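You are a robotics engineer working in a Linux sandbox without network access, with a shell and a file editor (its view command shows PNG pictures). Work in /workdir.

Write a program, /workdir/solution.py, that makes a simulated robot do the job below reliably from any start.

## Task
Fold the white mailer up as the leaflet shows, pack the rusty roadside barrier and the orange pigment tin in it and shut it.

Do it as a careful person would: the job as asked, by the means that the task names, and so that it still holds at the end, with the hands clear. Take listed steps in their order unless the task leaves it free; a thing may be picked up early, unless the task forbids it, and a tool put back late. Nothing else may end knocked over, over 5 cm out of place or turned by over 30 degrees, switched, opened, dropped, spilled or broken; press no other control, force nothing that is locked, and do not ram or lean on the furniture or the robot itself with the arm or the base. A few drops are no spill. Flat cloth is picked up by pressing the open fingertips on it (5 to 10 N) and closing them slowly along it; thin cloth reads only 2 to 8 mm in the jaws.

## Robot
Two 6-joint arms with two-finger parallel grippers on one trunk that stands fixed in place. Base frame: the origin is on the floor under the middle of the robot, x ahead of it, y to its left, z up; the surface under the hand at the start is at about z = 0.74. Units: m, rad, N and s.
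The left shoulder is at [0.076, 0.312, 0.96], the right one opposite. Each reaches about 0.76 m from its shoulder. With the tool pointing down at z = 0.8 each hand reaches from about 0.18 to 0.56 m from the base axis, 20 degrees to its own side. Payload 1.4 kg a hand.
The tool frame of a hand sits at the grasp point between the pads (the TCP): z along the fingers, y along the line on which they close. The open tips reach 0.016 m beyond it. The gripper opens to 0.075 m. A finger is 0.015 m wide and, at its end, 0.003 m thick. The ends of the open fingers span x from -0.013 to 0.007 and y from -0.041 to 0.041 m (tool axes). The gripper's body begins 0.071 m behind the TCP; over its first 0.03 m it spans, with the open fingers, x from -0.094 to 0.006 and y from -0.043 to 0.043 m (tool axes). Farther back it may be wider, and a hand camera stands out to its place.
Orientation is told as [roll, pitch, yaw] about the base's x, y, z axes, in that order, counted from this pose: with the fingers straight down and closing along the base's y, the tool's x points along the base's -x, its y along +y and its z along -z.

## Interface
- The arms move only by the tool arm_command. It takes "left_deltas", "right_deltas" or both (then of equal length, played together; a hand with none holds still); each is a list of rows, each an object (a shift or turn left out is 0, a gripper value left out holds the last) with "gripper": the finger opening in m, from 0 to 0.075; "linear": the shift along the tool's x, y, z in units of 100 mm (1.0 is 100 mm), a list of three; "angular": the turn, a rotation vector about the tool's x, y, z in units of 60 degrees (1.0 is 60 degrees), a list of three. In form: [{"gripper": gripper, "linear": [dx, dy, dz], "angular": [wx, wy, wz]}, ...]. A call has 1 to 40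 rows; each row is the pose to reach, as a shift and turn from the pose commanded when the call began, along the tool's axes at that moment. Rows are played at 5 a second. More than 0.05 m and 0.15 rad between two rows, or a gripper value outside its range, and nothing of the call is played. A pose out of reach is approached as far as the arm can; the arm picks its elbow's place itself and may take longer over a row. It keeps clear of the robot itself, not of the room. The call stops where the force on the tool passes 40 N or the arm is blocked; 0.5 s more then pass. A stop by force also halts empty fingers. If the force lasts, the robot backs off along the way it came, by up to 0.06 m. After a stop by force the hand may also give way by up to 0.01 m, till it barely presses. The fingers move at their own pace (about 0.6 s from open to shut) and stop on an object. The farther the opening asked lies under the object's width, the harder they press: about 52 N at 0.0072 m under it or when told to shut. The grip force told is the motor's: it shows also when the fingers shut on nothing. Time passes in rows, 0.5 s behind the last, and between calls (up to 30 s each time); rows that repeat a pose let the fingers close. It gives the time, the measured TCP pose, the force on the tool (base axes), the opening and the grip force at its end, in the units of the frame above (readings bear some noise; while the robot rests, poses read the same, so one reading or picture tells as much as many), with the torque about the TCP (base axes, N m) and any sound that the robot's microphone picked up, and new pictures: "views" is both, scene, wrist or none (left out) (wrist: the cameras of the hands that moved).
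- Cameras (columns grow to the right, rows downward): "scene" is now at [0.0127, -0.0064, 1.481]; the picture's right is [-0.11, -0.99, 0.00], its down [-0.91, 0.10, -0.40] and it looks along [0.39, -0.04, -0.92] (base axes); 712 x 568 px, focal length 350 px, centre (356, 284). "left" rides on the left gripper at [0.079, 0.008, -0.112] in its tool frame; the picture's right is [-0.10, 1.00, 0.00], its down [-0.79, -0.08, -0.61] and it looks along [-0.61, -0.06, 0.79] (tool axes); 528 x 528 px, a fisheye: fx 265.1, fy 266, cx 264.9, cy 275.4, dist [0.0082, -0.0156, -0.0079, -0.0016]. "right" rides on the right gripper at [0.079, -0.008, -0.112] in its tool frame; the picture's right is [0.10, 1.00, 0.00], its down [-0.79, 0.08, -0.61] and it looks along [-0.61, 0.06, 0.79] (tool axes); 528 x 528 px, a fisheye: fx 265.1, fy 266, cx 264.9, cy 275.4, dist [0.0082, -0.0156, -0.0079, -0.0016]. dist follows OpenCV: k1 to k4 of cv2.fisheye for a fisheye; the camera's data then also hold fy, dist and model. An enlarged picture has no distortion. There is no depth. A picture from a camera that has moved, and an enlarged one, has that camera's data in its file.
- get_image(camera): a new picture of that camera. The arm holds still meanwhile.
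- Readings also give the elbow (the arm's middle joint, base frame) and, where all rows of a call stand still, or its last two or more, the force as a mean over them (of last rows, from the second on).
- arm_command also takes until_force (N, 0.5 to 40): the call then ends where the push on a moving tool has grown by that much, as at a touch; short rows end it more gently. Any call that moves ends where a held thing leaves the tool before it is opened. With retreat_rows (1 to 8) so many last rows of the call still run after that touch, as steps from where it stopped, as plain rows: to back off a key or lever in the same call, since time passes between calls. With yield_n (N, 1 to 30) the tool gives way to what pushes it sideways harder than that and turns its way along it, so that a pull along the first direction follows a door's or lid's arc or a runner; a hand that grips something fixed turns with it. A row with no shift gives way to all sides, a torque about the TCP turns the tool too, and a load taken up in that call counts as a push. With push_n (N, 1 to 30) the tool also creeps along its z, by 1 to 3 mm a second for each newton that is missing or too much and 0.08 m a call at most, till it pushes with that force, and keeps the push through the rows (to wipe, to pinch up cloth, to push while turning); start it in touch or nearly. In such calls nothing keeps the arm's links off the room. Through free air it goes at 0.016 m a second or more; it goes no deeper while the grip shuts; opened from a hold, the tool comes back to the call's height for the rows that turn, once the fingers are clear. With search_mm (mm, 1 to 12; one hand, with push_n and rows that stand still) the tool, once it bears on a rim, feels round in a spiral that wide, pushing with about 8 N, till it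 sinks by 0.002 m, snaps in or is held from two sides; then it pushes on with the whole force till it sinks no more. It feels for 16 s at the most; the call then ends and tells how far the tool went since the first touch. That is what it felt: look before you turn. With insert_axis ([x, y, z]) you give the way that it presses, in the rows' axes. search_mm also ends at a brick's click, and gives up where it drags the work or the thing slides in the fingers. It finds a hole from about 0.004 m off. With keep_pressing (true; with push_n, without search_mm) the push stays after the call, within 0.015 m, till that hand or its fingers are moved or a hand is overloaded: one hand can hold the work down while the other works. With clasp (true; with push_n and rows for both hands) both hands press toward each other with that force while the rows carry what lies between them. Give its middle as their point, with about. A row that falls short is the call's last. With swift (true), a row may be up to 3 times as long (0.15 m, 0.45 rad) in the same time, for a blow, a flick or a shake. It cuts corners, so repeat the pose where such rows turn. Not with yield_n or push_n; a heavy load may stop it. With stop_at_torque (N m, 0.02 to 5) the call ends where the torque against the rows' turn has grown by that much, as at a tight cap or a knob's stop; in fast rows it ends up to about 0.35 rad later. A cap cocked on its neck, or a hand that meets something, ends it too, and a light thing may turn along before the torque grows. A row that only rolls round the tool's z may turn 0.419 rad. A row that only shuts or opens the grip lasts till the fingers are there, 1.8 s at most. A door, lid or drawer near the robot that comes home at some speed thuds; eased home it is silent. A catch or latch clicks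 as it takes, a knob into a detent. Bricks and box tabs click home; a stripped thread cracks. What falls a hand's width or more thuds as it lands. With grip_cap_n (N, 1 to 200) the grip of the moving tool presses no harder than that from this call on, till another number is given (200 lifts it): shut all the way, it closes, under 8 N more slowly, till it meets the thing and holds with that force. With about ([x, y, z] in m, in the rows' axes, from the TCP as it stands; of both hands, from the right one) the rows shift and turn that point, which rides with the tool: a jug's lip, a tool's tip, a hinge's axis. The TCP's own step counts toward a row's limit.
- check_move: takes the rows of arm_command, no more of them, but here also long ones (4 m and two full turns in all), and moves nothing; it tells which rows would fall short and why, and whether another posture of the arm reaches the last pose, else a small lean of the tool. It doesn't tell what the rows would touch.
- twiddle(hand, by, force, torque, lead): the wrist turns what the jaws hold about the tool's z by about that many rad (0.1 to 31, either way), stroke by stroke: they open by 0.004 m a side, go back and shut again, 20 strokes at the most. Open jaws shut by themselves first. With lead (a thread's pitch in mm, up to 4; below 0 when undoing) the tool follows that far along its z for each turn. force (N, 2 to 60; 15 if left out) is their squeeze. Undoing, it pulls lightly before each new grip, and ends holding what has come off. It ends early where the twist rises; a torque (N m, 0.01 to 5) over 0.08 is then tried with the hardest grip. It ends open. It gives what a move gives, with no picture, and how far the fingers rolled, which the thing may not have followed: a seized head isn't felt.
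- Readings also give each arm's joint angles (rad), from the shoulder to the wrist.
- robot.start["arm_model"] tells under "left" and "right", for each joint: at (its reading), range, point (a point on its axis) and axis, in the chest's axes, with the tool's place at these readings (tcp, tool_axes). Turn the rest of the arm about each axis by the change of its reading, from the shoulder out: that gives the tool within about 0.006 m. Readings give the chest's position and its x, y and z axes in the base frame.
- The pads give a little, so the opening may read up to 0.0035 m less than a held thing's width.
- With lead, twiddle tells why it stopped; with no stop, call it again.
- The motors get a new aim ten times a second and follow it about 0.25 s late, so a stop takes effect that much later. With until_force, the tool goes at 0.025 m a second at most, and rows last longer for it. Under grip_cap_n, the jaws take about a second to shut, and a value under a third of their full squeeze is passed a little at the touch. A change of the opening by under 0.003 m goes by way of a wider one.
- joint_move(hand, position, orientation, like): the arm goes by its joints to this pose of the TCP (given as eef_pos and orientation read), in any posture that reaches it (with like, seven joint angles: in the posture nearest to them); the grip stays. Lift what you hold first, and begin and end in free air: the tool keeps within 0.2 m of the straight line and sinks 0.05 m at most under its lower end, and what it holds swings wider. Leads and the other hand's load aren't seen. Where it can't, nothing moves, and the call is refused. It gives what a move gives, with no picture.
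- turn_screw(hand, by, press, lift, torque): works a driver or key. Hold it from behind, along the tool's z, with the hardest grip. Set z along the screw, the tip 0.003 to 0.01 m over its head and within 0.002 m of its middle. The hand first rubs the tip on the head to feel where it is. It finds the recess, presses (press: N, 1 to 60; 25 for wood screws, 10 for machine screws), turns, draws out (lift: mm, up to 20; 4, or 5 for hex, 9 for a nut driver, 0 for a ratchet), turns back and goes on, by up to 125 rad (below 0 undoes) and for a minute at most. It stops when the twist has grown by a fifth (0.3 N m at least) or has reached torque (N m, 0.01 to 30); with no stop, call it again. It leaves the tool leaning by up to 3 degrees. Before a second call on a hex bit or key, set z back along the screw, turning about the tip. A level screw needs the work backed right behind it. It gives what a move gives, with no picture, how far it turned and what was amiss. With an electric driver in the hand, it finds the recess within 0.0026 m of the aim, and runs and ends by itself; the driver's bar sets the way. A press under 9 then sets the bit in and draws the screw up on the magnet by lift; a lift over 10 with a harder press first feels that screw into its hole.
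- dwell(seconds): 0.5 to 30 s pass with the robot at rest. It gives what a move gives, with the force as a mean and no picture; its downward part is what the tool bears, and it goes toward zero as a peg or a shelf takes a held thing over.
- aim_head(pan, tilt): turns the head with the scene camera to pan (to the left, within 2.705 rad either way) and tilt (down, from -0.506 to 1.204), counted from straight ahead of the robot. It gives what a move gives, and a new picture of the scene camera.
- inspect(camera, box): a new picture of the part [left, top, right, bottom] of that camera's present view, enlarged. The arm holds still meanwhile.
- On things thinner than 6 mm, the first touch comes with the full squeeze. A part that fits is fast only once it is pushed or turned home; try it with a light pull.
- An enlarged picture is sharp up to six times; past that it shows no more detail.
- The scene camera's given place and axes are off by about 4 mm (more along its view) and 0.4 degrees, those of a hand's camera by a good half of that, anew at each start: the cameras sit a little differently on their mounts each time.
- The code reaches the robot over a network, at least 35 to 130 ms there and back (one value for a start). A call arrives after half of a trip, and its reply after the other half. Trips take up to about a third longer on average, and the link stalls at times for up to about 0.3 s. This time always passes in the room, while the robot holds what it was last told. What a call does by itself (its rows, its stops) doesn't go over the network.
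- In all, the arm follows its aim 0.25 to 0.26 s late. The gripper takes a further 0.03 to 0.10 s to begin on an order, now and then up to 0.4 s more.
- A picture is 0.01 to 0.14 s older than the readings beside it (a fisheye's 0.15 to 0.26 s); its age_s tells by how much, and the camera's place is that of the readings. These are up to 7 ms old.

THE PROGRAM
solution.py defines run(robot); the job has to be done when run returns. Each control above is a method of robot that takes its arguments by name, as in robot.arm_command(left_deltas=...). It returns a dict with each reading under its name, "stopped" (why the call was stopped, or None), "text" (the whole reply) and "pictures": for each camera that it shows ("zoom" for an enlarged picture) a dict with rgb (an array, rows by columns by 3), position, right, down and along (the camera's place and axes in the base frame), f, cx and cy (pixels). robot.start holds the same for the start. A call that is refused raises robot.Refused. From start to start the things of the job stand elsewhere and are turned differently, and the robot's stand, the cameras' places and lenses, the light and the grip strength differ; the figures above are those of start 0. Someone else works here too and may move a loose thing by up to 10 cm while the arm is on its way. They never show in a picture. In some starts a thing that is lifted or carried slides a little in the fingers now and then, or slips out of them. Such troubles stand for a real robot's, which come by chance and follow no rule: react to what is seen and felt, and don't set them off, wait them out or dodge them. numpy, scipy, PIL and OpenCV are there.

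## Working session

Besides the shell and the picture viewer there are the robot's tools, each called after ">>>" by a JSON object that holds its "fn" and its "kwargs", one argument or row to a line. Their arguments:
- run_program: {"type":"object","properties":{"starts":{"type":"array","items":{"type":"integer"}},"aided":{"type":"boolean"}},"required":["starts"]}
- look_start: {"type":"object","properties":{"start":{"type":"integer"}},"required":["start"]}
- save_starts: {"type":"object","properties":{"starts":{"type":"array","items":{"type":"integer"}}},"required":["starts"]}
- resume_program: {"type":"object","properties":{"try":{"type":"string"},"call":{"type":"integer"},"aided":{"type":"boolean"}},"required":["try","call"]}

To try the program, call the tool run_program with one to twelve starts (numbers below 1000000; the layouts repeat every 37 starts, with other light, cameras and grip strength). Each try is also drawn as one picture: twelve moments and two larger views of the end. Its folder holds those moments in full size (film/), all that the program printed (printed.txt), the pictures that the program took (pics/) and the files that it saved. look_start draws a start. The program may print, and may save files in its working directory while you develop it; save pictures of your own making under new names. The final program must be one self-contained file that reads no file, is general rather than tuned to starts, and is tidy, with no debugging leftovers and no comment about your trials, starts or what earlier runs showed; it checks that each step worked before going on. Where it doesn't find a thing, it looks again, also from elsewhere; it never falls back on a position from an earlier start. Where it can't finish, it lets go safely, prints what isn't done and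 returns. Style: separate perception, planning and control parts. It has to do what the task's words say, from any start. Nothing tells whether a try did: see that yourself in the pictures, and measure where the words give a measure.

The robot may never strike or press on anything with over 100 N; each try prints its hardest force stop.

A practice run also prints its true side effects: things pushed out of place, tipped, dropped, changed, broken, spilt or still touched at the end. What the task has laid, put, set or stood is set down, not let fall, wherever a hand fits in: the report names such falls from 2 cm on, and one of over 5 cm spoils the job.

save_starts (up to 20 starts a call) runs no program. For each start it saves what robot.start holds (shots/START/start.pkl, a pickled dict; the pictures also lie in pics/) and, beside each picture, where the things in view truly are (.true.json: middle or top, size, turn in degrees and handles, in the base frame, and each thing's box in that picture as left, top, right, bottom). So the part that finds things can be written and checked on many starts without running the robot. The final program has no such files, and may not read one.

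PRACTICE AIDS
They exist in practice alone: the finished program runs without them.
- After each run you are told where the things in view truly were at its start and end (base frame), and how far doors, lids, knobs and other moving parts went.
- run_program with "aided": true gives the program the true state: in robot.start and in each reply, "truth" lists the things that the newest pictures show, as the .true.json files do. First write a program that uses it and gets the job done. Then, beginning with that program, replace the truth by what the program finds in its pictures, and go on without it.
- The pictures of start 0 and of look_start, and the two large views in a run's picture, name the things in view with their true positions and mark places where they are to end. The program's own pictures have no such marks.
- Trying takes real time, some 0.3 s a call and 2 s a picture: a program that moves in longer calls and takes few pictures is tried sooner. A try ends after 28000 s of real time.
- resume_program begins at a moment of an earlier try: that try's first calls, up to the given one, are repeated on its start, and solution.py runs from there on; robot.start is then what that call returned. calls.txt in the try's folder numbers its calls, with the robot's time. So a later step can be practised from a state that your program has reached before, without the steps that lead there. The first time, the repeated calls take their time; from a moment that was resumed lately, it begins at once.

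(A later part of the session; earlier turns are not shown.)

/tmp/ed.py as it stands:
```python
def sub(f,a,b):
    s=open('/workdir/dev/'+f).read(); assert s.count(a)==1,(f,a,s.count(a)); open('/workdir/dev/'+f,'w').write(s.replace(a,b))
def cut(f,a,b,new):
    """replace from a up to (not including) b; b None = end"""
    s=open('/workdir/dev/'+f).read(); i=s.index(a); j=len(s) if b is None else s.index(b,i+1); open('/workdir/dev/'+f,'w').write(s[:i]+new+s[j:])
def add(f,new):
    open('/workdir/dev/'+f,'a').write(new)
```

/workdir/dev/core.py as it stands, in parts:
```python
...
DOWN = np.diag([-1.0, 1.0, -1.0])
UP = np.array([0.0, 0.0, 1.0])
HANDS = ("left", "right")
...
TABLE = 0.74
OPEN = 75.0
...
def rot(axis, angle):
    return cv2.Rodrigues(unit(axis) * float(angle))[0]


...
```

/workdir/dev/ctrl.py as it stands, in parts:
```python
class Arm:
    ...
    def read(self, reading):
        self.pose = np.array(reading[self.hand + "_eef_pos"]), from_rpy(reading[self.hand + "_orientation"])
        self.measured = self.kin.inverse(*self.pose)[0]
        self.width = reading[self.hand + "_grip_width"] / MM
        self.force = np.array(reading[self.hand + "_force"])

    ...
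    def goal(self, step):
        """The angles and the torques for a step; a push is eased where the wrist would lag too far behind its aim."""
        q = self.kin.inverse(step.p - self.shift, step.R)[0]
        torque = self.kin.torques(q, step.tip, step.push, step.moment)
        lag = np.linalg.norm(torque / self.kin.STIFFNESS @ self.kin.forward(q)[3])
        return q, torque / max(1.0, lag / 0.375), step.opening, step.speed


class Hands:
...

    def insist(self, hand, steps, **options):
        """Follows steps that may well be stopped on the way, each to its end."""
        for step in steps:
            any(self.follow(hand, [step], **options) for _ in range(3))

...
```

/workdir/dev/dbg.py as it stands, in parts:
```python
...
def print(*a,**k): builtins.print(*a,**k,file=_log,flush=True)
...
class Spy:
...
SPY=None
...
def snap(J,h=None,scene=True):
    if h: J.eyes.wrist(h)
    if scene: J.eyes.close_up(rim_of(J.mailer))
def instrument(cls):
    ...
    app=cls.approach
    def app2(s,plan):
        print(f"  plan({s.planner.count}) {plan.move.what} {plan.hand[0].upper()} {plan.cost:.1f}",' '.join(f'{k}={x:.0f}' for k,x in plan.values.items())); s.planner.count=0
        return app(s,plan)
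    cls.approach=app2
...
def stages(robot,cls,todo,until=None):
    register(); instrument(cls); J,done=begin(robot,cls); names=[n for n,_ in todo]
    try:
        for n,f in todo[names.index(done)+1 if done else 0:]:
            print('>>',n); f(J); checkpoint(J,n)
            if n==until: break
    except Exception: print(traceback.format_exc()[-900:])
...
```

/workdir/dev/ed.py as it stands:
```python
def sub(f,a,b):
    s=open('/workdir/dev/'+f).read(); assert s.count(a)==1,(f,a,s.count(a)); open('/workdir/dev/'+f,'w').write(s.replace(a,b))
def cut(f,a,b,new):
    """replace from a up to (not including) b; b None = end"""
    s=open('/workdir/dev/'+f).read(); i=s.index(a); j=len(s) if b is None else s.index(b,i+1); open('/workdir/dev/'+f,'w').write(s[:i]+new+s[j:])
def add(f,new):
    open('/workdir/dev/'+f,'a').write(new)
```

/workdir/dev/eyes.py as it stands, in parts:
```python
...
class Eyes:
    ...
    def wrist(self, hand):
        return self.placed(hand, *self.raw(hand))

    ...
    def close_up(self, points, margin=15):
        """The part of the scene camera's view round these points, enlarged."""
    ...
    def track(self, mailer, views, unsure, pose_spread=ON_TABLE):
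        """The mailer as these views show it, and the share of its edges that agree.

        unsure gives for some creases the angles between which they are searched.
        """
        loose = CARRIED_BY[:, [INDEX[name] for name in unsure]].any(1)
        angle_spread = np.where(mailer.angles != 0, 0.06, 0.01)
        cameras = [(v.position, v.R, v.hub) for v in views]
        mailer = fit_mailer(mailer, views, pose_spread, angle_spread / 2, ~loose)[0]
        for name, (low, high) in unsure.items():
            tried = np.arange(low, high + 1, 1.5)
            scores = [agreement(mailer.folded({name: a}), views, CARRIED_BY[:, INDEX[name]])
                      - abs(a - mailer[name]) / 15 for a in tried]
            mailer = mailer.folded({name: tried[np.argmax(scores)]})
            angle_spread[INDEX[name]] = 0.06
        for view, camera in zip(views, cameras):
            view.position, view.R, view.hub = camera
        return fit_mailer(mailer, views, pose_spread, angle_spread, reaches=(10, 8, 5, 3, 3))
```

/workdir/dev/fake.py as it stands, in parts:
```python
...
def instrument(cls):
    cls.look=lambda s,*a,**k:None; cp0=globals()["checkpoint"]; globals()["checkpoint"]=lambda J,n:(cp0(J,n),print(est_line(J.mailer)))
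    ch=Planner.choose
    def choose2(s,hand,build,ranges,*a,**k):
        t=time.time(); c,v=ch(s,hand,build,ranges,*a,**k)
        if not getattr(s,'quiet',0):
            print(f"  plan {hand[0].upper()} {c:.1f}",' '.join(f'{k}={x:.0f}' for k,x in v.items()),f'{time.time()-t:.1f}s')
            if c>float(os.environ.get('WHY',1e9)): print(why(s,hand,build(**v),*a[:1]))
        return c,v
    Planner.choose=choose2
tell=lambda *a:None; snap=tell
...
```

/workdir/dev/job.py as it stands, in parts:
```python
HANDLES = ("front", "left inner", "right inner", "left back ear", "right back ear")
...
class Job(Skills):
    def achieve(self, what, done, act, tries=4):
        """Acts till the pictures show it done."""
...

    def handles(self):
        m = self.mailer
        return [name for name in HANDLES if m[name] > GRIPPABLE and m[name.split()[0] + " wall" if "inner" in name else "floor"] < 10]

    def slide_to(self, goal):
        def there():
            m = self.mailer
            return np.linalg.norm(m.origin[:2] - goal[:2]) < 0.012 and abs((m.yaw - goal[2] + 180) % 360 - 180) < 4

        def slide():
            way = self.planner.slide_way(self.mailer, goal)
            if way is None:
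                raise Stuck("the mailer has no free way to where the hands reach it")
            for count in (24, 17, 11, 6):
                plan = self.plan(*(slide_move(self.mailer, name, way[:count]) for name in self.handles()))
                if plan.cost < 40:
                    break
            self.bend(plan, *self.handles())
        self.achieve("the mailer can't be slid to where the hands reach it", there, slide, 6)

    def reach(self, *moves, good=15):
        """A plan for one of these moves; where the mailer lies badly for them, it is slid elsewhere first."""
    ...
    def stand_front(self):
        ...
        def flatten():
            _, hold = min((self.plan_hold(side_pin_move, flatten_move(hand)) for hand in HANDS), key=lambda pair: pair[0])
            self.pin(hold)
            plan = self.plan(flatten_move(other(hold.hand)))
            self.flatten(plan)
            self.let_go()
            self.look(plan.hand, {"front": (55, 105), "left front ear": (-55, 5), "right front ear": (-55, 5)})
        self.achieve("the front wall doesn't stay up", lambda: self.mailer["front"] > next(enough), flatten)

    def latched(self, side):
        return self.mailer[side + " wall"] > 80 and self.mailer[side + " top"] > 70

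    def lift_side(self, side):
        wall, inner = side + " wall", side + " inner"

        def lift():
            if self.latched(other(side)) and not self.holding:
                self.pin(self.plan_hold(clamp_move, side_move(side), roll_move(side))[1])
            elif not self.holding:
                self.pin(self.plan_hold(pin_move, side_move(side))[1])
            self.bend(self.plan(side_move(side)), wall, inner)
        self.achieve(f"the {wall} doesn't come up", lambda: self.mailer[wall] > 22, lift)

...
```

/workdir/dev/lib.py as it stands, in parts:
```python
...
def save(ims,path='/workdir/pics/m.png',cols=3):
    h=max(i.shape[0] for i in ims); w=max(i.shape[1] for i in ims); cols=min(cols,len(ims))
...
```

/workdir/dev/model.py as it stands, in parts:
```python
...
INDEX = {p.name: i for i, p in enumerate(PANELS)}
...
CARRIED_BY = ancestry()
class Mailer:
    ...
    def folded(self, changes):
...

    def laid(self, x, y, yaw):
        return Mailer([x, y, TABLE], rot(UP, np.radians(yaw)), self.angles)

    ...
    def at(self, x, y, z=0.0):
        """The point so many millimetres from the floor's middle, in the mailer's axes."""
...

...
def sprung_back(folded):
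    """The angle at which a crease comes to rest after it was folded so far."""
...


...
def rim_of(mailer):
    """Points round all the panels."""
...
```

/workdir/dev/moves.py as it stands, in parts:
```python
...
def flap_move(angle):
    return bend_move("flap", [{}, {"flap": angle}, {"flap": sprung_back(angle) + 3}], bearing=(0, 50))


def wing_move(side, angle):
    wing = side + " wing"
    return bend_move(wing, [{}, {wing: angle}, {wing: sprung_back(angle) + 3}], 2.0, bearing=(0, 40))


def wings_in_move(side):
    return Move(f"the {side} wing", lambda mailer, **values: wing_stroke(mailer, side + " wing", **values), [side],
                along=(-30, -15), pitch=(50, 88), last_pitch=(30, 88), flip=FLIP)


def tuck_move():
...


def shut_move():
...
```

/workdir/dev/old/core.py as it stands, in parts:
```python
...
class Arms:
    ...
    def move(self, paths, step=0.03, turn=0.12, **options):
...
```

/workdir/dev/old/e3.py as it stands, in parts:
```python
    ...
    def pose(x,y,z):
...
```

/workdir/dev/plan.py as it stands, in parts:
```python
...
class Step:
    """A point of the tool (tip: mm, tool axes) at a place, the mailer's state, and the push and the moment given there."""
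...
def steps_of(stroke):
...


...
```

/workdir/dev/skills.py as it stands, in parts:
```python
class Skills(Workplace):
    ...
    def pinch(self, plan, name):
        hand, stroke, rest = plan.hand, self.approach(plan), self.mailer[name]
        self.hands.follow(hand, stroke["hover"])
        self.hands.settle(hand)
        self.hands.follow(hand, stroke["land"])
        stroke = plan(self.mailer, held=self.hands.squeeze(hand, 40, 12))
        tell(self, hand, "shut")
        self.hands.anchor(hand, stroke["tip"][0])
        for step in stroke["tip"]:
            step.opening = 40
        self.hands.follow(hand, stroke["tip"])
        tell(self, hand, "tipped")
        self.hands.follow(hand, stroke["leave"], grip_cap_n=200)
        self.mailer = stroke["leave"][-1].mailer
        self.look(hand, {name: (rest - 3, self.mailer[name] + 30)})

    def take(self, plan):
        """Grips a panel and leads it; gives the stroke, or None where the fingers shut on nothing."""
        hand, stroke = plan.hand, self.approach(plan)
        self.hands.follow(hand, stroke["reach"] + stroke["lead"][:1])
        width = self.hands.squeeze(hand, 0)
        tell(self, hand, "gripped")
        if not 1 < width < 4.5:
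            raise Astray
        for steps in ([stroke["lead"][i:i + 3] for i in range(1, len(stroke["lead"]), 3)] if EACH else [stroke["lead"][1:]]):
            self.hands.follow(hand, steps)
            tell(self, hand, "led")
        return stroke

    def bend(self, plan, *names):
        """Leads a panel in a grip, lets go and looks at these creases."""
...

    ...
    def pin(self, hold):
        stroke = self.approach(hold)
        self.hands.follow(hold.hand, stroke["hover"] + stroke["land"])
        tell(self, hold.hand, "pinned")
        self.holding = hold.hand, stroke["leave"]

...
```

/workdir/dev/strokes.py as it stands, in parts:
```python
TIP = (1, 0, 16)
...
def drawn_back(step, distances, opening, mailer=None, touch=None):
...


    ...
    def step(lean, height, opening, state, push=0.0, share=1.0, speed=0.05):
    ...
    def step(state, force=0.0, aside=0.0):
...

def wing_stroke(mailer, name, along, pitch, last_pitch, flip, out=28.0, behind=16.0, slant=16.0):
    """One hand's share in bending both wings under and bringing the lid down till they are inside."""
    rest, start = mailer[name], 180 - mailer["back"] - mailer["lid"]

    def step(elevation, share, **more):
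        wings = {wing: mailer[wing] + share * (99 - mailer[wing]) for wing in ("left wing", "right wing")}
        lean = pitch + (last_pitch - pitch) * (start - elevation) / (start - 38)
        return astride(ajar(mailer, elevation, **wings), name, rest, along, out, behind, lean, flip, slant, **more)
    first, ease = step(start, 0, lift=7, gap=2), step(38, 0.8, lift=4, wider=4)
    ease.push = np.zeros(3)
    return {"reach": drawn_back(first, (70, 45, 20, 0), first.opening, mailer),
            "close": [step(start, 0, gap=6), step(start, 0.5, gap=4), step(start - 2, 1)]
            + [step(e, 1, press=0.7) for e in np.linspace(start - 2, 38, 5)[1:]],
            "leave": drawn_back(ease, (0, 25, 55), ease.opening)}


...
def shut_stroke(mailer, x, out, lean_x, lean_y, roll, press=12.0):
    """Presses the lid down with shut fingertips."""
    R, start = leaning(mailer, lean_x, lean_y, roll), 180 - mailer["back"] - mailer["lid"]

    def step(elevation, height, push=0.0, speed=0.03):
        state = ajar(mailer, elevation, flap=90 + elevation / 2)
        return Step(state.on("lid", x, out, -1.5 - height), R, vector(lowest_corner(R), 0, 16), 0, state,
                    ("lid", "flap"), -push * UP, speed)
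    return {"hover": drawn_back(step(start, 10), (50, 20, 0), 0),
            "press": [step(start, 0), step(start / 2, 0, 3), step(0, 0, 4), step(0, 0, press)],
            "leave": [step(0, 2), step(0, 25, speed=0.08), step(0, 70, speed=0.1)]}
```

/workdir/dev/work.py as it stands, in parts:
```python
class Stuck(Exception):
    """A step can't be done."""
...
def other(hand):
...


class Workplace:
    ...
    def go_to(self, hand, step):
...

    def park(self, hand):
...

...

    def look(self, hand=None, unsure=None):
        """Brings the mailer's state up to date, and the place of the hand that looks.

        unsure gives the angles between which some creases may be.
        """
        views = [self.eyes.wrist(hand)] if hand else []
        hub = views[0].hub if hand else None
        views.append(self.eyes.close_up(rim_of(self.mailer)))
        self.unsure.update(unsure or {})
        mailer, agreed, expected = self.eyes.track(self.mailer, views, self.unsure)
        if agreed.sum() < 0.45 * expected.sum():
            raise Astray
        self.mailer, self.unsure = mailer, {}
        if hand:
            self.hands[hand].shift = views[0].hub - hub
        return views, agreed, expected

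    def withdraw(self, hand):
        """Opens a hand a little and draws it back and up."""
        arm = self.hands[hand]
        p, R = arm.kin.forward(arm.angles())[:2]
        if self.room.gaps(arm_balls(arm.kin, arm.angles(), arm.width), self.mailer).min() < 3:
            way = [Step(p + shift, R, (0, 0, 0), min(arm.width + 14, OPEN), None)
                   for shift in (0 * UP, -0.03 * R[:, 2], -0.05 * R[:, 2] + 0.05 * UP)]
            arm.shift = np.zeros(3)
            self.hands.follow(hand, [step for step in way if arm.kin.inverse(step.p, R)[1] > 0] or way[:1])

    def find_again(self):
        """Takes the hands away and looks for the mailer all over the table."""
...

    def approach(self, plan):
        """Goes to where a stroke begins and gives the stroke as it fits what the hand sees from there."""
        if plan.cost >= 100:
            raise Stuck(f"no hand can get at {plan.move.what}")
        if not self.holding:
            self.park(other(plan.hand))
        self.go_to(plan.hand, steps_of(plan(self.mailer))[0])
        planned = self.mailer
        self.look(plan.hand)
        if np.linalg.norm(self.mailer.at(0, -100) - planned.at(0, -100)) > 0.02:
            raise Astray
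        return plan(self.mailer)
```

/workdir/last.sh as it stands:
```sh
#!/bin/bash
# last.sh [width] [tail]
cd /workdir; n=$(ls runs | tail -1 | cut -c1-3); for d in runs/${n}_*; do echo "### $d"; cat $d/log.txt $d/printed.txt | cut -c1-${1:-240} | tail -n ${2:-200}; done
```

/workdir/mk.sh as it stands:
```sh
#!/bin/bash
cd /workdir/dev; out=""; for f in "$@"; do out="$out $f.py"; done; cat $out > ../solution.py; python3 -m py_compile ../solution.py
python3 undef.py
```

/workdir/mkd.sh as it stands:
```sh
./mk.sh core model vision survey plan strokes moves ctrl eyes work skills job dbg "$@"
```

```bash
cd /workdir && cat > /tmp/p.py <<'E'
from ed import *
sub('strokes.py','behind=16.0, slant=16.0','behind=15.0, slant=22.0')
sub('moves.py','along=(-30, -15), pitch=(50, 88), last_pitch=(30, 88)','along=(-22, -12), pitch=(50, 88), last_pitch=(20, 80, 45, 30)')
sub('model.py','''    def laid(self, x, y, yaw):''','''    def latched(self, side):
        return self[side + " wall"] > 80 and self[side + " top"] > 70

    def locked(self):
        """The creases that a side holds fast once it is rolled in, with their angles."""
        angles = {}
        for side in filter(self.latched, HANDS):
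            angles.update({name: 90 for name in INDEX if name.startswith(side) and "wing" not in name}, front=86, back=87)
        return angles

    def laid(self, x, y, yaw):''')
cut('job.py','    def latched','    def lift_side','')
import re
s=open('/workdir/dev/job.py').read().replace('self.latched(','self.mailer.latched('); open('/workdir/dev/job.py','w').write(s)
sub('eyes.py','''        loose = CARRIED_BY[:, [INDEX[name] for name in unsure]].any(1)
        angle_spread = np.where(mailer.angles != 0, 0.06, 0.01)
''','''        locked = mailer.locked()
        mailer, unsure = mailer.folded(locked), {name: span for name, span in unsure.items() if name not in locked}
        loose = CARRIED_BY[:, [INDEX[name] for name in unsure]].any(1)
        angle_spread = np.where(mailer.angles != 0, 0.06, 0.01)
        angle_spread[[INDEX[name] for name in locked]] = 0.012
''')
cut('work.py','    def look(self','    def withdraw','''    def look(self, *hands, unsure=None):
        """Brings the mailer's state up to date, and the places of the hands that look.

        unsure gives the angles between which some creases may be.
        """
        views = [self.eyes.wrist(hand) for hand in hands]
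        hubs = [view.hub for view in views]
        views.append(self.eyes.close_up(rim_of(self.mailer)))
        self.unsure.update(unsure or {})
        mailer, agreed, expected = self.eyes.track(self.mailer, views, self.unsure)
        if agreed.sum() < 0.45 * expected.sum():
            raise Astray
        self.mailer, self.unsure = mailer, {}
        for hand, view, hub in zip(hands, views, hubs):
            self.hands[hand].shift = view.hub - hub

''')
cut('work.py','    def approach',None,'''    def approach(self, *plans):
        """Goes to where strokes begin and gives them as they fit what the hands see from there."""
        for plan in plans:
            if plan.cost >= 100:
                raise Stuck(f"no hand can get at {plan.move.what}")
        if not self.holding and len(plans) == 1:
            self.park(other(plans[0].hand))
        for plan in plans:
            self.go_to(plan.hand, steps_of(plan(self.mailer))[0])
        planned = self.mailer
        self.look(*(plan.hand for plan in plans))
        if np.linalg.norm(self.mailer.at(0, -100) - planned.at(0, -100)) > 0.02:
            raise Astray
        return [plan(self.mailer) for plan in plans]
''')
s=open('/workdir/dev/skills.py').read()
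s=s.replace('hand, stroke, rest = plan.hand, self.approach(plan), ','hand, (stroke,), rest = plan.hand, self.approach(plan), ')
s=s.replace('hand, stroke = plan.hand, self.approach(plan)','hand, (stroke,) = plan.hand, self.approach(plan)')
s=s.replace('stroke = self.approach(hold)','stroke, = self.approach(hold)')
s=re.sub(r'self\.look\((hand|plan\.hand), \{',r'self.look(\1, unsure={',s)
open('/workdir/dev/skills.py','w').write(s)
sub('job.py','self.look(plan.hand, {','self.look(plan.hand, unsure={')
sub('dbg.py','''    def app2(s,plan):
        print(f"  plan''','''    def app2(s,*plans):
        for plan in plans: print(f"  plan''')
sub('dbg.py','return app(s,plan)','return app(s,*plans)')
sub('ctrl.py','''    def insist(''','''    def together(self, steps):
        return self.run({hand: [self[hand].goal(step) for step in steps[hand]] for hand in steps})

    def insist(''')
add('skills.py','''
    def close(self, plans, unsure):
        """Plays strokes on the lid, of one hand or of both together, and looks at these creases."""
        strokes = dict(zip((plan.hand for plan in plans), self.approach(*plans)))
        for part in ("reach", "close", "leave"):
            count = len(strokes[plans[0].hand][part])
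            for cut in ([slice(i, i + 1) for i in range(count)] if EACH and part == "close" else [slice(None)]):
                self.hands.together({hand: stroke[part][cut] for hand, stroke in strokes.items()})
                for hand in strokes:
                    tell(self, hand, part)
            snap(self)
        self.mailer = strokes[plans[0].hand]["leave"][-1].mailer
        self.look(*strokes, unsure=unsure)
''')
sub('strokes.py','''    return {"hover": drawn_back(step(start, 10), (50, 20, 0), 0),
            "press": [''','''    return {"reach": drawn_back(step(start, 10), (50, 20, 0), 0),
            "close": [''')
add('job.py','''
    def crease(self, name, move, enough):
        self.achieve(f"the {name} doesn't stay bent", lambda: self.mailer[name] > enough,
                     lambda: self.bend(self.reach(move), name))

    def shut(self):
        self.close([self.plan(wings_in_move(side)) for side in HANDS],
                   {"lid": (10, 60), "left wing": (40, 95), "right wing": (40, 95)})
''')
E
PYTHONPATH=dev python3 /tmp/p.py; cat > dev/e23.py <<'E'
EACH=True; RECOVER=True
def peek(J):
    for xy in ((0.40,-0.359),(0.401,-0.219)):
        for dz,yaw,lean in ((0.07,0.3,0),(0.10,-1.2,0.3)):
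            R=rot(UP,yaw)@rot((0,1,0),-lean)@DOWN
            J.go_to('right',Step(np.r_[xy,TABLE+dz],R,TIP,OPEN,None)); v=J.eyes.wrist('right')
            pickle.dump({**v.__dict__,'bright':None},open(f'peek{SPY.n}.pkl','wb'))
    J.park('right'); J.eyes.close_up(np.array([[0.3,-0.42,TABLE],[0.5,-0.17,TABLE]]))
def run(robot):
    stages(robot,Job,[('end',0),('peek',lambda J:(J.find_again(),peek(J))),('slide2',lambda J:J.slide_to(np.array([0.39,0.0,-90]))),
      ('wings',lambda J:[J.crease(s+' wing',wing_move(s,100),36) for s in HANDS]),('flap',lambda J:J.crease('flap',flap_move(88),32)),
      ('in',lambda J:J.shut()),
      ('tuck',lambda J:J.close([J.plan(tuck_move())],{'lid':(20,80),'flap':(40,116)})),
      ('shut',lambda J:J.close([J.plan(shut_move())],{'lid':(40,93)})),
      ('end2',lambda J:(J.park('left'),J.park('right'),J.look()))])
E
sed -i 's/if self.mailer\[name\] > GRIPPABLE and m/XX/' dev/job.py
python3 - <<'E'
s=open('/workdir/dev/job.py').read()
print(s[s.index('    def handles'):s.index('    def slide_to')])
E
echo /workdir/runs/048_start2/cp_end.pkl > resume.txt; ./mkd.sh e23; sed -i 's/cls.look=lambda s,\*a,\*\*k:None;/cls.look=lambda s,*a,**k:None; cls.find_again=lambda s:setattr(s,"mailer",s.mailer.folded(s.mailer.locked())); globals()["peek"]=lambda J:0;/' dev/fake.py; WHY=10 python3 dev/fake.py $(cat resume.txt) | cut -c1-250
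```

```text
    def handles(self):
        m = self.mailer
        return [name for name in HANDLES if m[name] > GRIPPABLE and m[name.split()[0] + " wall" if "inner" in name else "floor"] < 10]


>> peek
== peek call 438 t=1 real=0
front=86 back=87 flap=7 Lfe=90 Lbe=90 Lwall=90 Ltop=90 Linner=90 Rfe=90 Rbe=90 Rwall=90 Rtop=90 Rinner=90 @429,83,-87
>> slide2
  plan L 0.0 along=0 out=27 pitch=-0 flip=1 1.0s
== slide2 call 446 t=18 real=2
front=86 back=87 flap=7 Lfe=90 Lbe=90 Lwall=90 Ltop=90 Linner=90 Rfe=90 Rbe=90 Rwall=90 Rtop=90 Rinner=90 @390,-0,-90
>> wings
  plan L 0.0 along=-17 out=39 pitch=49 flip=-1 1.0s
  plan L 409.9 along=-10 out=26 pitch=100 flip=-0 0.9s
reach: far-0.59 body/flap:0.2, far-0.55 body/flap:-0.1, far-0.52 body/flap:-0.2, far-0.50 body/flap:-0.2
lead: far-0.50 body/flap:-0.2, far-0.47 body/flap:-0.0, far-0.44 cam/flap:-1.3, far-0.41 cam/flap:-0.4, far-0.37 cam/flap:-0.3, far-0.33 cam/flap:-0.6, far-0.30 cam/flap:-0.6, J6=146 cam/flap:-0.4, far-0.30 cam/flap:-0.5, far-0.32 cam/flap:-0.6, far-
leave: far-0.37 cam/flap:-0.4, far-0.43 cam/flap:-0.2, far-0.50
  plan R 0.0 along=-23 out=36 pitch=38 flip=1 0.7s
== wings call 463 t=62 real=5
front=86 back=87 flap=7 Lfe=90 Lbe=90 Lwall=90 Ltop=90 Linner=90 Lwing=53 Rfe=90 Rbe=90 Rwall=90 Rtop=90 Rinner=90 Rwing=53 @390,-0,-90
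>> flap
  plan L 1.1 along=19 out=31 pitch=39 flip=-1 0.6s
== flap call 471 t=86 real=6
front=86 back=87 flap=46 Lfe=90 Lbe=90 Lwall=90 Ltop=90 Linner=90 Lwing=53 Rfe=90 Rbe=90 Rwall=90 Rtop=90 Rinner=90 Rwing=53 @390,-0,-90
>> in
  plan L 8.9 along=-14 pitch=76 last_pitch=30 flip=-0 0.5s
  plan R 8.9 along=-14 pitch=76 last_pitch=33 flip=1 0.6s
== in call 482 t=129 real=8
front=86 back=90 lid=52 flap=46 Lfe=90 Lbe=90 Lwall=90 Ltop=90 Linner=90 Lwing=90 Rfe=90 Rbe=90 Rwall=90 Rtop=90 Rinner=90 Rwing=90 @390,-0,-90
>> tuck
  plan L 0.2 along=-4 pitch=11 flip=0 0.5s
== tuck call 492 t=150 real=8
front=86 back=90 lid=69 flap=96 Lfe=90 Lbe=90 Lwall=90 Ltop=90 Linner=90 Lwing=90 Rfe=90 Rbe=90 Rwall=90 Rtop=90 Rinner=90 Rwing=90 @390,-0,-90
>> shut
  plan L 0.0 x=-2 out=91 lean_x=0 lean_y=-2 roll=53 0.4s
== shut call 499 t=164 real=8
front=86 back=90 lid=90 flap=90 Lfe=90 Lbe=90 Lwall=90 Ltop=90 Linner=90 Lwing=90 Rfe=90 Rbe=90 Rwall=90 Rtop=90 Rinner=90 Rwing=90 @390,-0,-90
>> end2
== end2 call 500 t=171 real=9
front=86 back=90 lid=90 flap=90 Lfe=90 Lbe=90 Lwall=90 Ltop=90 Linner=90 Lwing=90 Rfe=90 Rbe=90 Rwall=90 Rtop=90 Rinner=90 Rwing=90 @390,-0,-90
```

```bash
cd /workdir && cat > /tmp/p.py <<'E'
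from ed import *
sub('moves.py','sprung_back(angle) + 3}], 2.0, bearing=(0, 40))','sprung_back(angle) + 3}], 2.0, [side], bearing=(0, 40))')
sub('job.py','''        m = self.mailer
        return [name for name in HANDLES if''','''        m = self.mailer
        return ["front"] if m.locked() else [name for name in HANDLES if''')
E
PYTHONPATH=dev python3 /tmp/p.py; ./mkd.sh e23
```

```text
(no output)
```

>>> {"fn": "resume_program", "kwargs": {
  "try": "048_start2",
  "call": 438,
  "aided": true
}}

```text
start 2: the program ran to its end; ended at 990 s after 0 calls; force stops 6, the hardest at 42 N; side effects: none; picture: runs/049_start2/film.png
truly, at the start (base frame, m): white mailer middle [0.426, 0.18, 0.741], turned -42.0 degrees; rusty roadside barrier middle [0.4, -0.359, 0.752], turned 166.0 degrees; white mailer inside top [0.429, 0.183, 0.743], turned -42.0 degrees; orange pigment tin middle [0.401, -0.219, 0.749], turned 87.0 degrees; white mailer right front ear middle [0.454, 0.03, 0.741], turned to -0.0 degrees (shut 90.0, open 0.0); white mailer left inner wall middle [0.277, 0.317, 0.741], turned to 0.0 degrees (shut 90.0, open 0.0); white mailer left wall top middle [0.303, 0.293, 0.741], turned to 0.0 degrees (shut 90.0, open 0.0); white mailer left back ear middle [0.398, 0.331, 0.741], turned to 0.0 degrees (shut 90.0, open 0.0); white mailer left outer wall middle [0.329, 0.269, 0.741], turned to 0.0 degrees (shut 90.0, open 0.0); mailer leaflet middle [0.687, -0.216, 0.873], turned -95.0 degrees; white mailer front wall middle [0.363, 0.111, 0.741], turned to 0.0 degrees (shut 90.0, open 0.0); white mailer left lid wing middle [0.47, 0.394, 0.741], turned to 0.0 degrees (shut 90.0, open 0.0); white mailer right inner wall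 middle [0.576, 0.044, 0.741], turned to 0.0 degrees (shut 90.0, open 0.0); white mailer right wall top middle [0.549, 0.068, 0.741], turned to 0.0 degrees (shut 90.0, open 0.0); white mailer right outer wall middle [0.523, 0.092, 0.741], turned to 0.0 degrees (shut 90.0, open 0.0); white mailer left front ear middle [0.273, 0.194, 0.741], turned to -0.0 degrees (shut 90.0, open 0.0)
truly, at the end (base frame, m): white mailer middle [0.448, 0.088, 0.741], turned -86.0 degrees; rusty roadside barrier middle [0.4, -0.359, 0.752], turned 166.0 degrees; white mailer inside top [0.452, 0.088, 0.743], turned -86.0 degrees; orange pigment tin middle [0.401, -0.219, 0.749], turned 87.0 degrees; green rag middle [0.377, -0.574, 0.761], its own corners [[0.382, -0.514, 0.742], [0.295, -0.549, 0.742], [0.452, -0.553, 0.764], [0.479, -0.562, 0.741]], 24% lying open
truly, parts that move: white mailer right front ear turns from 90 (shut) to 0 (open) degrees: -0 at the start, -0 to 90 on the way, 89.5 at the end; white mailer left inner wall turns from 90 (shut) to 0 (open) degrees: 0 at the start, 0 to 137.2 on the way, 91.9 at the end; white mailer left wall top turns from 90 (shut) to 0 (open) degrees: 0 at the start, 0 to 88.9 on the way, 87.5 at the end; white mailer left back ear turns from 90 (shut) to 0 (open) degrees: 0 at the start, 0 to 91.1 on the way, 89.5 at the end; white mailer left outer wall turns from 90 (shut) to 0 (open) degrees: 0 at the start, 0 to 90.5 on the way, 89.5 at the end; white mailer front wall turns from 90 (shut) to 0 (open) degrees: 0 at the start, 0 to 84.3 on the way, 84.3 at the end; white mailer left lid wing turns from 90 (shut) to 0 (open) degrees: 0 at the start, 0 to 0.5 on the way, 0.4 at the end; white mailer right inner wall turns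 from 90 (shut) to 0 (open) degrees: 0 at the start, 0 to 101.2 on the way, 101.2 at the end
```

```bash
cd /workdir && ./last.sh 200 120 | sed -e 's/Lfe=.*Linner=[0-9]* //' -e 's/Rfe=.*Rinner=[0-9]* //'
```

```text
### runs/049_start2
>> peek
Traceback (most recent call last):
  File "solution.py", line 2067, in stages
    print('>>',n); f(J); checkpoint(J,n)
                   ~^^^
  File "solution.py", line 2090, in <lambda>
    stages(robot,Job,[('end',0),('peek',lambda J:(J.find_again(),peek(J))),('slide2',lambda J:J.slide_to(np.array([0.39,0.0,-90]))),
                                                  ~~~~~~~~~~~~^^
  File "solution.py", line 2037, in fa2
    def fa2(s): print('  !! ASTRAY',traceback.format_exc().strip().split('\n')[-3].strip()[-60:]); assert RECOVER; return fa(s)
                                    ~~~~~~~~~~~~~~~~~~~~~~~~~~~~~~~~~~~~~~~~~~^^^^
IndexError: list index out of range
```

```bash
cd /workdir && sed -i "s/traceback.format_exc().strip().split('\\\\n')\[-3\]/(['']*3+traceback.format_exc().strip().split('\\\\n'))[-3]/" dev/dbg.py && grep -n ASTRAY dev/dbg.py && ./mkd.sh e23; cat last.sh
```

```text
66:    def fa2(s): print('  !! ASTRAY',(['']*3+traceback.format_exc().strip().split('\n'))[-3].strip()[-60:]); assert RECOVER; return fa(s)
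#!/bin/bash
# last.sh [width] [tail]
cd /workdir; n=$(ls runs | tail -1 | cut -c1-3); for d in runs/${n}_*; do echo "### $d"; cat $d/log.txt $d/printed.txt | cut -c1-${1:-240} | tail -n ${2:-200}; done
```

>>> {"fn": "resume_program", "kwargs": {
  "try": "048_start2",
  "call": 438,
  "aided": true
}}

```text
start 2: the program ran to its end; ended at 1100 s after 60 calls; force stops 0; side effects: none; picture: runs/050_start2/film.png
truly, at the start (base frame, m): white mailer middle [0.426, 0.18, 0.741], turned -42.0 degrees; rusty roadside barrier middle [0.4, -0.359, 0.752], turned 166.0 degrees; white mailer inside top [0.429, 0.183, 0.743], turned -42.0 degrees; orange pigment tin middle [0.401, -0.219, 0.749], turned 87.0 degrees; white mailer right front ear middle [0.454, 0.03, 0.741], turned to -0.0 degrees (shut 90.0, open 0.0); white mailer left inner wall middle [0.277, 0.317, 0.741], turned to 0.0 degrees (shut 90.0, open 0.0); white mailer left wall top middle [0.303, 0.293, 0.741], turned to 0.0 degrees (shut 90.0, open 0.0); white mailer left back ear middle [0.398, 0.331, 0.741], turned to 0.0 degrees (shut 90.0, open 0.0); white mailer left outer wall middle [0.329, 0.269, 0.741], turned to 0.0 degrees (shut 90.0, open 0.0); mailer leaflet middle [0.687, -0.216, 0.873], turned -95.0 degrees; white mailer front wall middle [0.363, 0.111, 0.741], turned to 0.0 degrees (shut 90.0, open 0.0); white mailer left lid wing middle [0.47, 0.394, 0.741], turned to 0.0 degrees (shut 90.0, open 0.0); white mailer right inner wall middle [0.576, 0.044, 0.741], turned to 0.0 degrees (shut 90.0, open 0.0); white mailer right wall top middle [0.549, 0.068, 0.741], turned to 0.0 degrees (shut 90.0, open 0.0); white mailer right outer wall middle [0.523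, 0.092, 0.741], turned to 0.0 degrees (shut 90.0, open 0.0); white mailer left front ear middle [0.273, 0.194, 0.741], turned to -0.0 degrees (shut 90.0, open 0.0)
truly, at the end (base frame, m): white mailer middle [0.42, 0.02, 0.741], turned -97.0 degrees; rusty roadside barrier middle [0.4, -0.359, 0.752], turned 166.0 degrees; white mailer inside top [0.424, 0.02, 0.743], turned -97.0 degrees; orange pigment tin middle [0.401, -0.219, 0.749], turned 87.0 degrees; white mailer tuck flap middle [0.482, 0.013, 0.949], turned to 41.9 degrees (shut 90.0, open 0.0); white mailer right lid wing middle [0.464, -0.09, 0.868], turned to 43.0 degrees (shut 90.0, open 0.0); white mailer lid middle [0.493, 0.012, 0.866], turned to 0.6 degrees (shut 90.0, open 0.0); white mailer right wall top middle [0.409, -0.074, 0.807], turned to 77.7 degrees (shut 90.0, open 0.0); white mailer left lid wing middle [0.488, 0.117, 0.868], turned to 46.7 degrees (shut 90.0, open 0.0); white mailer right back ear middle [0.446, -0.079, 0.775], turned to 89.5 degrees (shut 90.0, open 0.0); white mailer right inner wall middle [0.409, -0.07, 0.776], turned to 101.5 degrees (shut 90.0, open 0.0); white mailer right outer wall middle [0.408, -0.077, 0.774], turned to 89.7 degrees (shut 90.0, open 0.0); white mailer back wall middle [0.484, 0.013, 0.774], turned to 84.1 degrees (shut 90.0, open 0.0); white mailer right front ear middle [0.374, -0.07, 0.774], turned to 89.5 degrees (shut 90.0, open 0.0); white mailer front wall middle [0.358, 0.028, 0.774], turned to 88.2 degrees (shut 90.0, open 0.0); white mailer left wall top middle [0.432, 0.115, 0.807], turned to 87.3 degrees (shut 90.0, open 0.0)
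truly, parts that move: white mailer right front ear turns from 90 (shut) to 0 (open) degrees: -0 at the start, -0 to 89.5 on the way, 89.5 at the end; white mailer left inner wall turns from 90 (shut) to 0 (open) degrees: 0 at the start, 0 to 92.1 on the way, 92.1 at the end; white mailer left wall top turns from 90 (shut) to 0 (open) degrees: 0 at the start, 0 to 87.5 on the way, 87.3 at the end; white mailer left back ear turns from 90 (shut) to 0 (open) degrees: 0 at the start, 0 to 89.5 on the way, 89.5 at the end; white mailer left outer wall turns from 90 (shut) to 0 (open) degrees: 0 at the start, 0 to 89.5 on the way, 89.5 at the end; white mailer front wall turns from 90 (shut) to 0 (open) degrees: 0 at the start, 0 to 88.2 on the way, 88.2 at the end; white mailer left lid wing turns from 90 (shut) to 0 (open) degrees: 0 at the start, 0 to 84 on the way, 46.7 at the end; white mailer right inner wall turns from 90 (shut) to 0 (open) degrees: 0 at the start, 0 to 101.5 on the way, 101.5 at the end
```

```bash
cd /workdir && ./last.sh 260 120 | sed -E -e 's/(L|R)(fe|be|wall|top|inner)=(9[01]|8[89]) //g'
```

```text
### runs/050_start2
>> peek
  !! ASTRAY 
  [440] look 173/211 front=85 back=86 lid=-4 @449,84,-87 | true:  448,88,-86
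== peek call 450 t=1011 real=28
>> slide2
  plan(1) the front L 0.0 along=0 out=27 pitch=-0 flip=1
  [453] look 96/165 front=86 back=87 lid=-5 Lwing=-4 Rwing=-5 @448,83,-87 | true: lid=-0 Rtop=78 Rinner=101 448,88,-86
  [455] gripped L tip[-3, -61, 27] err[-3, 2, -2] w=2.2 F[0, 0, 1] | front=84 back=84 Linner=92 Rtop=78 Rinner=101 @449,88,-86
  [456] led L tip[25, -78, 28] err[-3, 5, 0] w=1.9 F[-5, -4, 1] | front=88 @433,60,-87 z1 tilt1
  [457] led L tip[60, -103, 28] err[-3, 7, 0] w=2.2 F[-2, 1, 1] |  @412,23,-88 z1 tilt1
  [458] led L tip[70, -113, 28] err[-4, 7, 0] w=2.2 F[-5, -3, 2] |  @403,13,-88
  [459] led L tip[74, -121, 28] err[-2, 5, 0] w=1.9 F[2, 2, 0] |  @395,7,-89 z4 tilt4
  [462] look 94/158 front=86 back=87 lid=-4 Lwing=-4 Rwing=-4 @396,2,-90 | true: Rtop=78 Rinner=101 393,7,-89
== slide2 call 462 t=1031 real=63
>> wings
  plan(1) the left wing L 0.1 along=-10 out=26 pitch=39 flip=-1
  [465] look 264/326 front=86 back=87 @397,3,-90 | true: Rtop=78 393,7,-89
  [467] gripped L tip[-117, 75, 133] err[-3, 2, -1] w=2.2 F[-1, -3, 2] |  @394,7,-89 z1 tilt1
  [468] led L tip[-109, 55, 135] err[-2, 0, -1] w=2.2 F[-1, 2, 2] | Lwing=41 @396,5,-88 z2 tilt1
  [469] led L tip[-90, 48, 136] err[-1, 0, -1] w=2.2 F[-1, -1, 1] | lid=2 Lwing=84 @398,5,-88 z3 tilt2
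  [470] led L tip[-95, 49, 136] err[-2, 1, -1] w=2.2 F[2, 2, 1] | Lwing=76 @398,6,-88 z2 tilt1
  [471] led L tip[-106, 54, 136] err[-2, 2, -1] w=1.9 F[0, -3, -1] | lid=0 Lwing=54 @400,6,-89
  [474] look 312/373 front=86 back=87 Lwing=46 @403,3,-90 | true: Rtop=78 Rinner=102 400,6,-89
  plan(1) the right wing R 0.0 along=-11 out=30 pitch=41 flip=1
  [478] look 296/340 front=86 back=87 Lwing=47 @403,2,-90 | true: Rtop=78 Rinner=102 400,6,-89
  [480] gripped R tip[120, 75, 135] err[2, 3, -1] w=2.2 F[0, -2, 1] | Lwing=47 @400,6,-89 z1 tilt1
  [481] led R tip[111, 55, 138] err[2, 2, 0] w=2.2 F[1, 4, 2] | Rwing=40 @401,10,-92 z3 tilt2
  [482] led R tip[91, 46, 140] err[1, 4, 1] w=2.2 F[3, -3, 2] | lid=2 Rwing=79 @408,14,-95 z5 tilt4
  [483] led R tip[97, 47, 140] err[3, 4, 1] w=2.2 F[-1, 3, 2] | Rwing=70 @412,15,-97 z3 tilt2
  [484] led R tip[106, 54, 139] err[1, 5, 1] w=1.9 F[1, -3, -1] | lid=-0 Rwing=46 @415,18,-96
  [487] look 317/377 front=86 back=86 Lwing=47 Rwing=42 @420,13,-97 | true: Rtop=78 Rinner=102 415,18,-97
== wings call 487 t=1080 real=145
>> flap
  plan(2) the flap R 1.6 along=14 out=28 pitch=-50 flip=1
  [490] look 290/326 front=86 back=87 Lwing=47 Rwing=43 @419,13,-97 | true: Rtop=78 Rinner=102 415,18,-97
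  [492] gripped R tip[16, 85, 214] err[2, 4, 0] w=2.2 F[1, -2, 1] | Rwing=43 @415,18,-97 z1 tilt1
  [493] led R tip[16, 62, 210] err[2, 1, 2] w=2.2 F[-1, 2, 4] | lid=4 flap=39 @418,19,-97 z2 tilt2
  [494] led R tip[15, 54, 191] err[1, 3, 1] w=2.2 F[0, 0, 5] | flap=86 @420,20,-97 z3 tilt3
  [495] led R tip[16, 63, 210] err[2, 3, 3] w=2.2 F[-1, 0, 0] | lid=1 flap=44 @420,20,-97 z1 tilt1
  [498] look 251/317 front=86 back=86 flap=42 Lwing=47 Rwing=42 @424,16,-98 | true: Rtop=78 Rinner=102 420,20,-97
== flap call 498 t=1099 real=181
>> in
  plan(2) the left wing L 156.0 along=-14 pitch=80 last_pitch=57 flip=-0
  plan(0) the right wing R 9.8 along=-13 pitch=81 last_pitch=20 flip=1
>',n); f(J); checkpoint(J,n)
                   ~^^^
  File "solution.py", line 2092, in <lambda>
    ('in',lambda J:J.shut()),
                   ~~~~~~^^
  File "solution.py", line 1970, in shut
    self.close([self.plan(wings_in_move(side)) for side in HANDS],
    ~~~~~~~~~~^^^^^^^^^^^^^^^^^^^^^^^^^^^^^^^^^^^^^^^^^^^^^^^^^^^^
               {"lid": (10, 60), "left wing": (40, 95), "right wing": (40, 95)})
               ^^^^^^^^^^^^^^^^^^^^^^^^^^^^^^^^^^^^^^^^^^^^^^^^^^^^^^^^^^^^^^^^^
  File "solution.py", line 1829, in close
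    strokes = dict(zip((plan.hand for plan in plans), self.approach(*plans)))
                                                      ~~~~~~~~~~~~~^^^^^^^^
  File "solution.py", line 2048, in app2
    return app(s,*plans)
  File "solution.py", line 1697, in approach
    raise Stuck(f"no hand can get at {plan.move.what}")
sol.Stuck: no hand can get at the left wing
```

```bash
cd /workdir && cat > /tmp/p.py <<'E'
from ed import *
sub('moves.py','sprung_back(angle) + 3}], 2.0, [side], bearing=(0, 40))','sprung_back(angle) + 3}], 5.0, [side], bearing=(0, 55))')
sub('moves.py','sprung_back(angle) + 3}], bearing=(0, 50))','sprung_back(angle) + 3}], 5.0, bearing=(0, 55))')
sub('eyes.py','''        cameras = [(v''','''        shown = np.array([name not in locked or name.split()[-1] not in ("ear", "inner") for name in INDEX])
        cameras = [(v''')
sub('eyes.py','angle_spread / 2, ~loose)','angle_spread / 2, shown & ~loose)')
sub('eyes.py','angle_spread, reaches=(10, 8, 5, 3, 3))','angle_spread, shown, (10, 8, 5, 3, 3))')
E
PYTHONPATH=dev python3 /tmp/p.py; sed -i "s/('in',lambda J:J.shut())/('slide3',lambda J:J.slide_to(np.array([0.38,0.0,-90]))),('in',lambda J:J.shut())/" dev/e23.py; ./mkd.sh e23; echo /workdir/runs/050_start2/cp_flap.pkl > resume.txt
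cat > last.sh <<'E'
#!/bin/bash
# last.sh [width] [tail]
cd /workdir; n=$(ls runs | tail -1 | cut -c1-3); for d in runs/${n}_*; do echo "### $d"; cat $d/log.txt $d/printed.txt | grep -vE '^ +[~^]+$' | sed -E -e 's/(L|R)(fe|be|wall|top|inner)=(9[01]|8[89]) //g' -e 's/; the commanded pose.*//' -e 's/\(the readings are.*//' | cut -c1-${1:-240} | tail -n ${2:-200}; done; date
E
python3 -c "
from PIL import Image
import glob
f=sorted(glob.glob('runs/050_start2/pics/*.png'))[2:7]; print(f)
ims=[Image.open(x).convert('RGB') for x in f]
im=Image.new('RGB',(528*3+184,568+528))
for i,x in enumerate(ims): im.paste(x,((i%3)*528,(i//3)*528))
im.save('pics/m.png')"
```

```text
['runs/050_start2/pics/504_zoom.png', 'runs/050_start2/pics/506_right.png', 'runs/050_start2/pics/508_right.png', 'runs/050_start2/pics/510_right.png', 'runs/050_start2/pics/512_right.png']
```

>>> {"fn": "resume_program", "kwargs": {
  "try": "050_start2",
  "call": 498,
  "aided": true
}}

```text
start 2: the program ran to its end; ended at 1225 s after 55 calls; force stops 0; side effects: none; picture: runs/051_start2/film.png
truly, at the start (base frame, m): white mailer middle [0.426, 0.18, 0.741], turned -42.0 degrees; rusty roadside barrier middle [0.4, -0.359, 0.752], turned 166.0 degrees; white mailer inside top [0.429, 0.183, 0.743], turned -42.0 degrees; orange pigment tin middle [0.401, -0.219, 0.749], turned 87.0 degrees; white mailer right front ear middle [0.454, 0.03, 0.741], turned to -0.0 degrees (shut 90.0, open 0.0); white mailer left inner wall middle [0.277, 0.317, 0.741], turned to 0.0 degrees (shut 90.0, open 0.0); white mailer left wall top middle [0.303, 0.293, 0.741], turned to 0.0 degrees (shut 90.0, open 0.0); white mailer left back ear middle [0.398, 0.331, 0.741], turned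 to 0.0 degrees (shut 90.0, open 0.0); white mailer left outer wall middle [0.329, 0.269, 0.741], turned to 0.0 degrees (shut 90.0, open 0.0); mailer leaflet middle [0.687, -0.216, 0.873], turned -95.0 degrees; white mailer front wall middle [0.363, 0.111, 0.741], turned to 0.0 degrees (shut 90.0, open 0.0); white mailer left lid wing middle [0.47, 0.394, 0.741], turned to 0.0 degrees (shut 90.0, open 0.0); white mailer right inner wall middle [0.576, 0.044, 0.741], turned to 0.0 degrees (shut 90.0, open 0.0); white mailer right wall top middle [0.549, 0.068, 0.741], turned to 0.0 degrees (shut 90.0, open 0.0); white mailer right outer wall middle [0.523, 0.092, 0.741], turned to 0.0 degrees (shut 90.0, open 0.0); white mailer left front ear middle [0.273, 0.194, 0.741], turned to -0.0 degrees (shut 90.0, open 0.0)
truly, at the end (base frame, m): white mailer middle [0.297, 0.005, 0.741], turned -89.0 degrees; rusty roadside barrier middle [0.4, -0.359, 0.752], turned 166.0 degrees; white mailer inside top [0.301, 0.005, 0.743], turned -89.0 degrees; orange pigment tin middle [0.401, -0.219, 0.749], turned 87.0 degrees; white mailer right lid wing middle [0.356, -0.099, 0.868], turned to 42.9 degrees (shut 90.0, open 0.0); white mailer left lid wing middle [0.35, 0.109, 0.868], turned to 46.6 degrees (shut 90.0, open 0.0); white mailer left wall top middle [0.295, 0.1, 0.807], turned to 87.2 degrees (shut 90.0, open 0.0); white mailer left back ear middle [0.332, 0.1, 0.775], turned to 89.5 degrees (shut 90.0, open 0.0); white mailer right wall top middle [0.299, -0.091, 0.807], turned to 77.6 degrees (shut 90.0, open 0.0); white mailer right back ear middle [0.337, -0.09, 0.775], turned to 89.5 degrees (shut 90.0, open 0.0); white mailer left outer wall middle [0.295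, 0.103, 0.774], turned to 89.5 degrees (shut 90.0, open 0.0); white mailer lid middle [0.37, 0.006, 0.866], turned to 1.5 degrees (shut 90.0, open 0.0); white mailer left inner wall middle [0.295, 0.096, 0.775], turned to 92.1 degrees (shut 90.0, open 0.0); white mailer right outer wall middle [0.299, -0.094, 0.774], turned to 89.7 degrees (shut 90.0, open 0.0); white mailer right inner wall middle [0.299, -0.087, 0.776], turned to 101.6 degrees (shut 90.0, open 0.0); white mailer tuck flap middle [0.357, 0.006, 0.949], turned to 41.4 degrees (shut 90.0, open 0.0)
truly, parts that move: white mailer right front ear turns from 90 (shut) to 0 (open) degrees: -0 at the start, -0 to 89.5 on the way, 89.5 at the end; white mailer left inner wall turns from 90 (shut) to 0 (open) degrees: 0 at the start, 0 to 92.1 on the way, 92.1 at the end; white mailer left wall top turns from 90 (shut) to 0 (open) degrees: 0 at the start, 0 to 87.5 on the way, 87.2 at the end; white mailer left back ear turns from 90 (shut) to 0 (open) degrees: 0 at the start, 0 to 89.5 on the way, 89.5 at the end; white mailer left outer wall turns from 90 (shut) to 0 (open) degrees: 0 at the start, 0 to 89.5 on the way, 89.5 at the end; white mailer front wall turns from 90 (shut) to 0 (open) degrees: 0 at the start, 0 to 88.5 on the way, 88.5 at the end; white mailer left lid wing turns from 90 (shut) to 0 (open) degrees: 0 at the start, 0 to 84 on the way, 46.6 at the end; white mailer right inner wall turns from 90 (shut) to 0 (open) degrees: 0 at the start, 0 to 101.6 on the way, 101.6 at the end
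```

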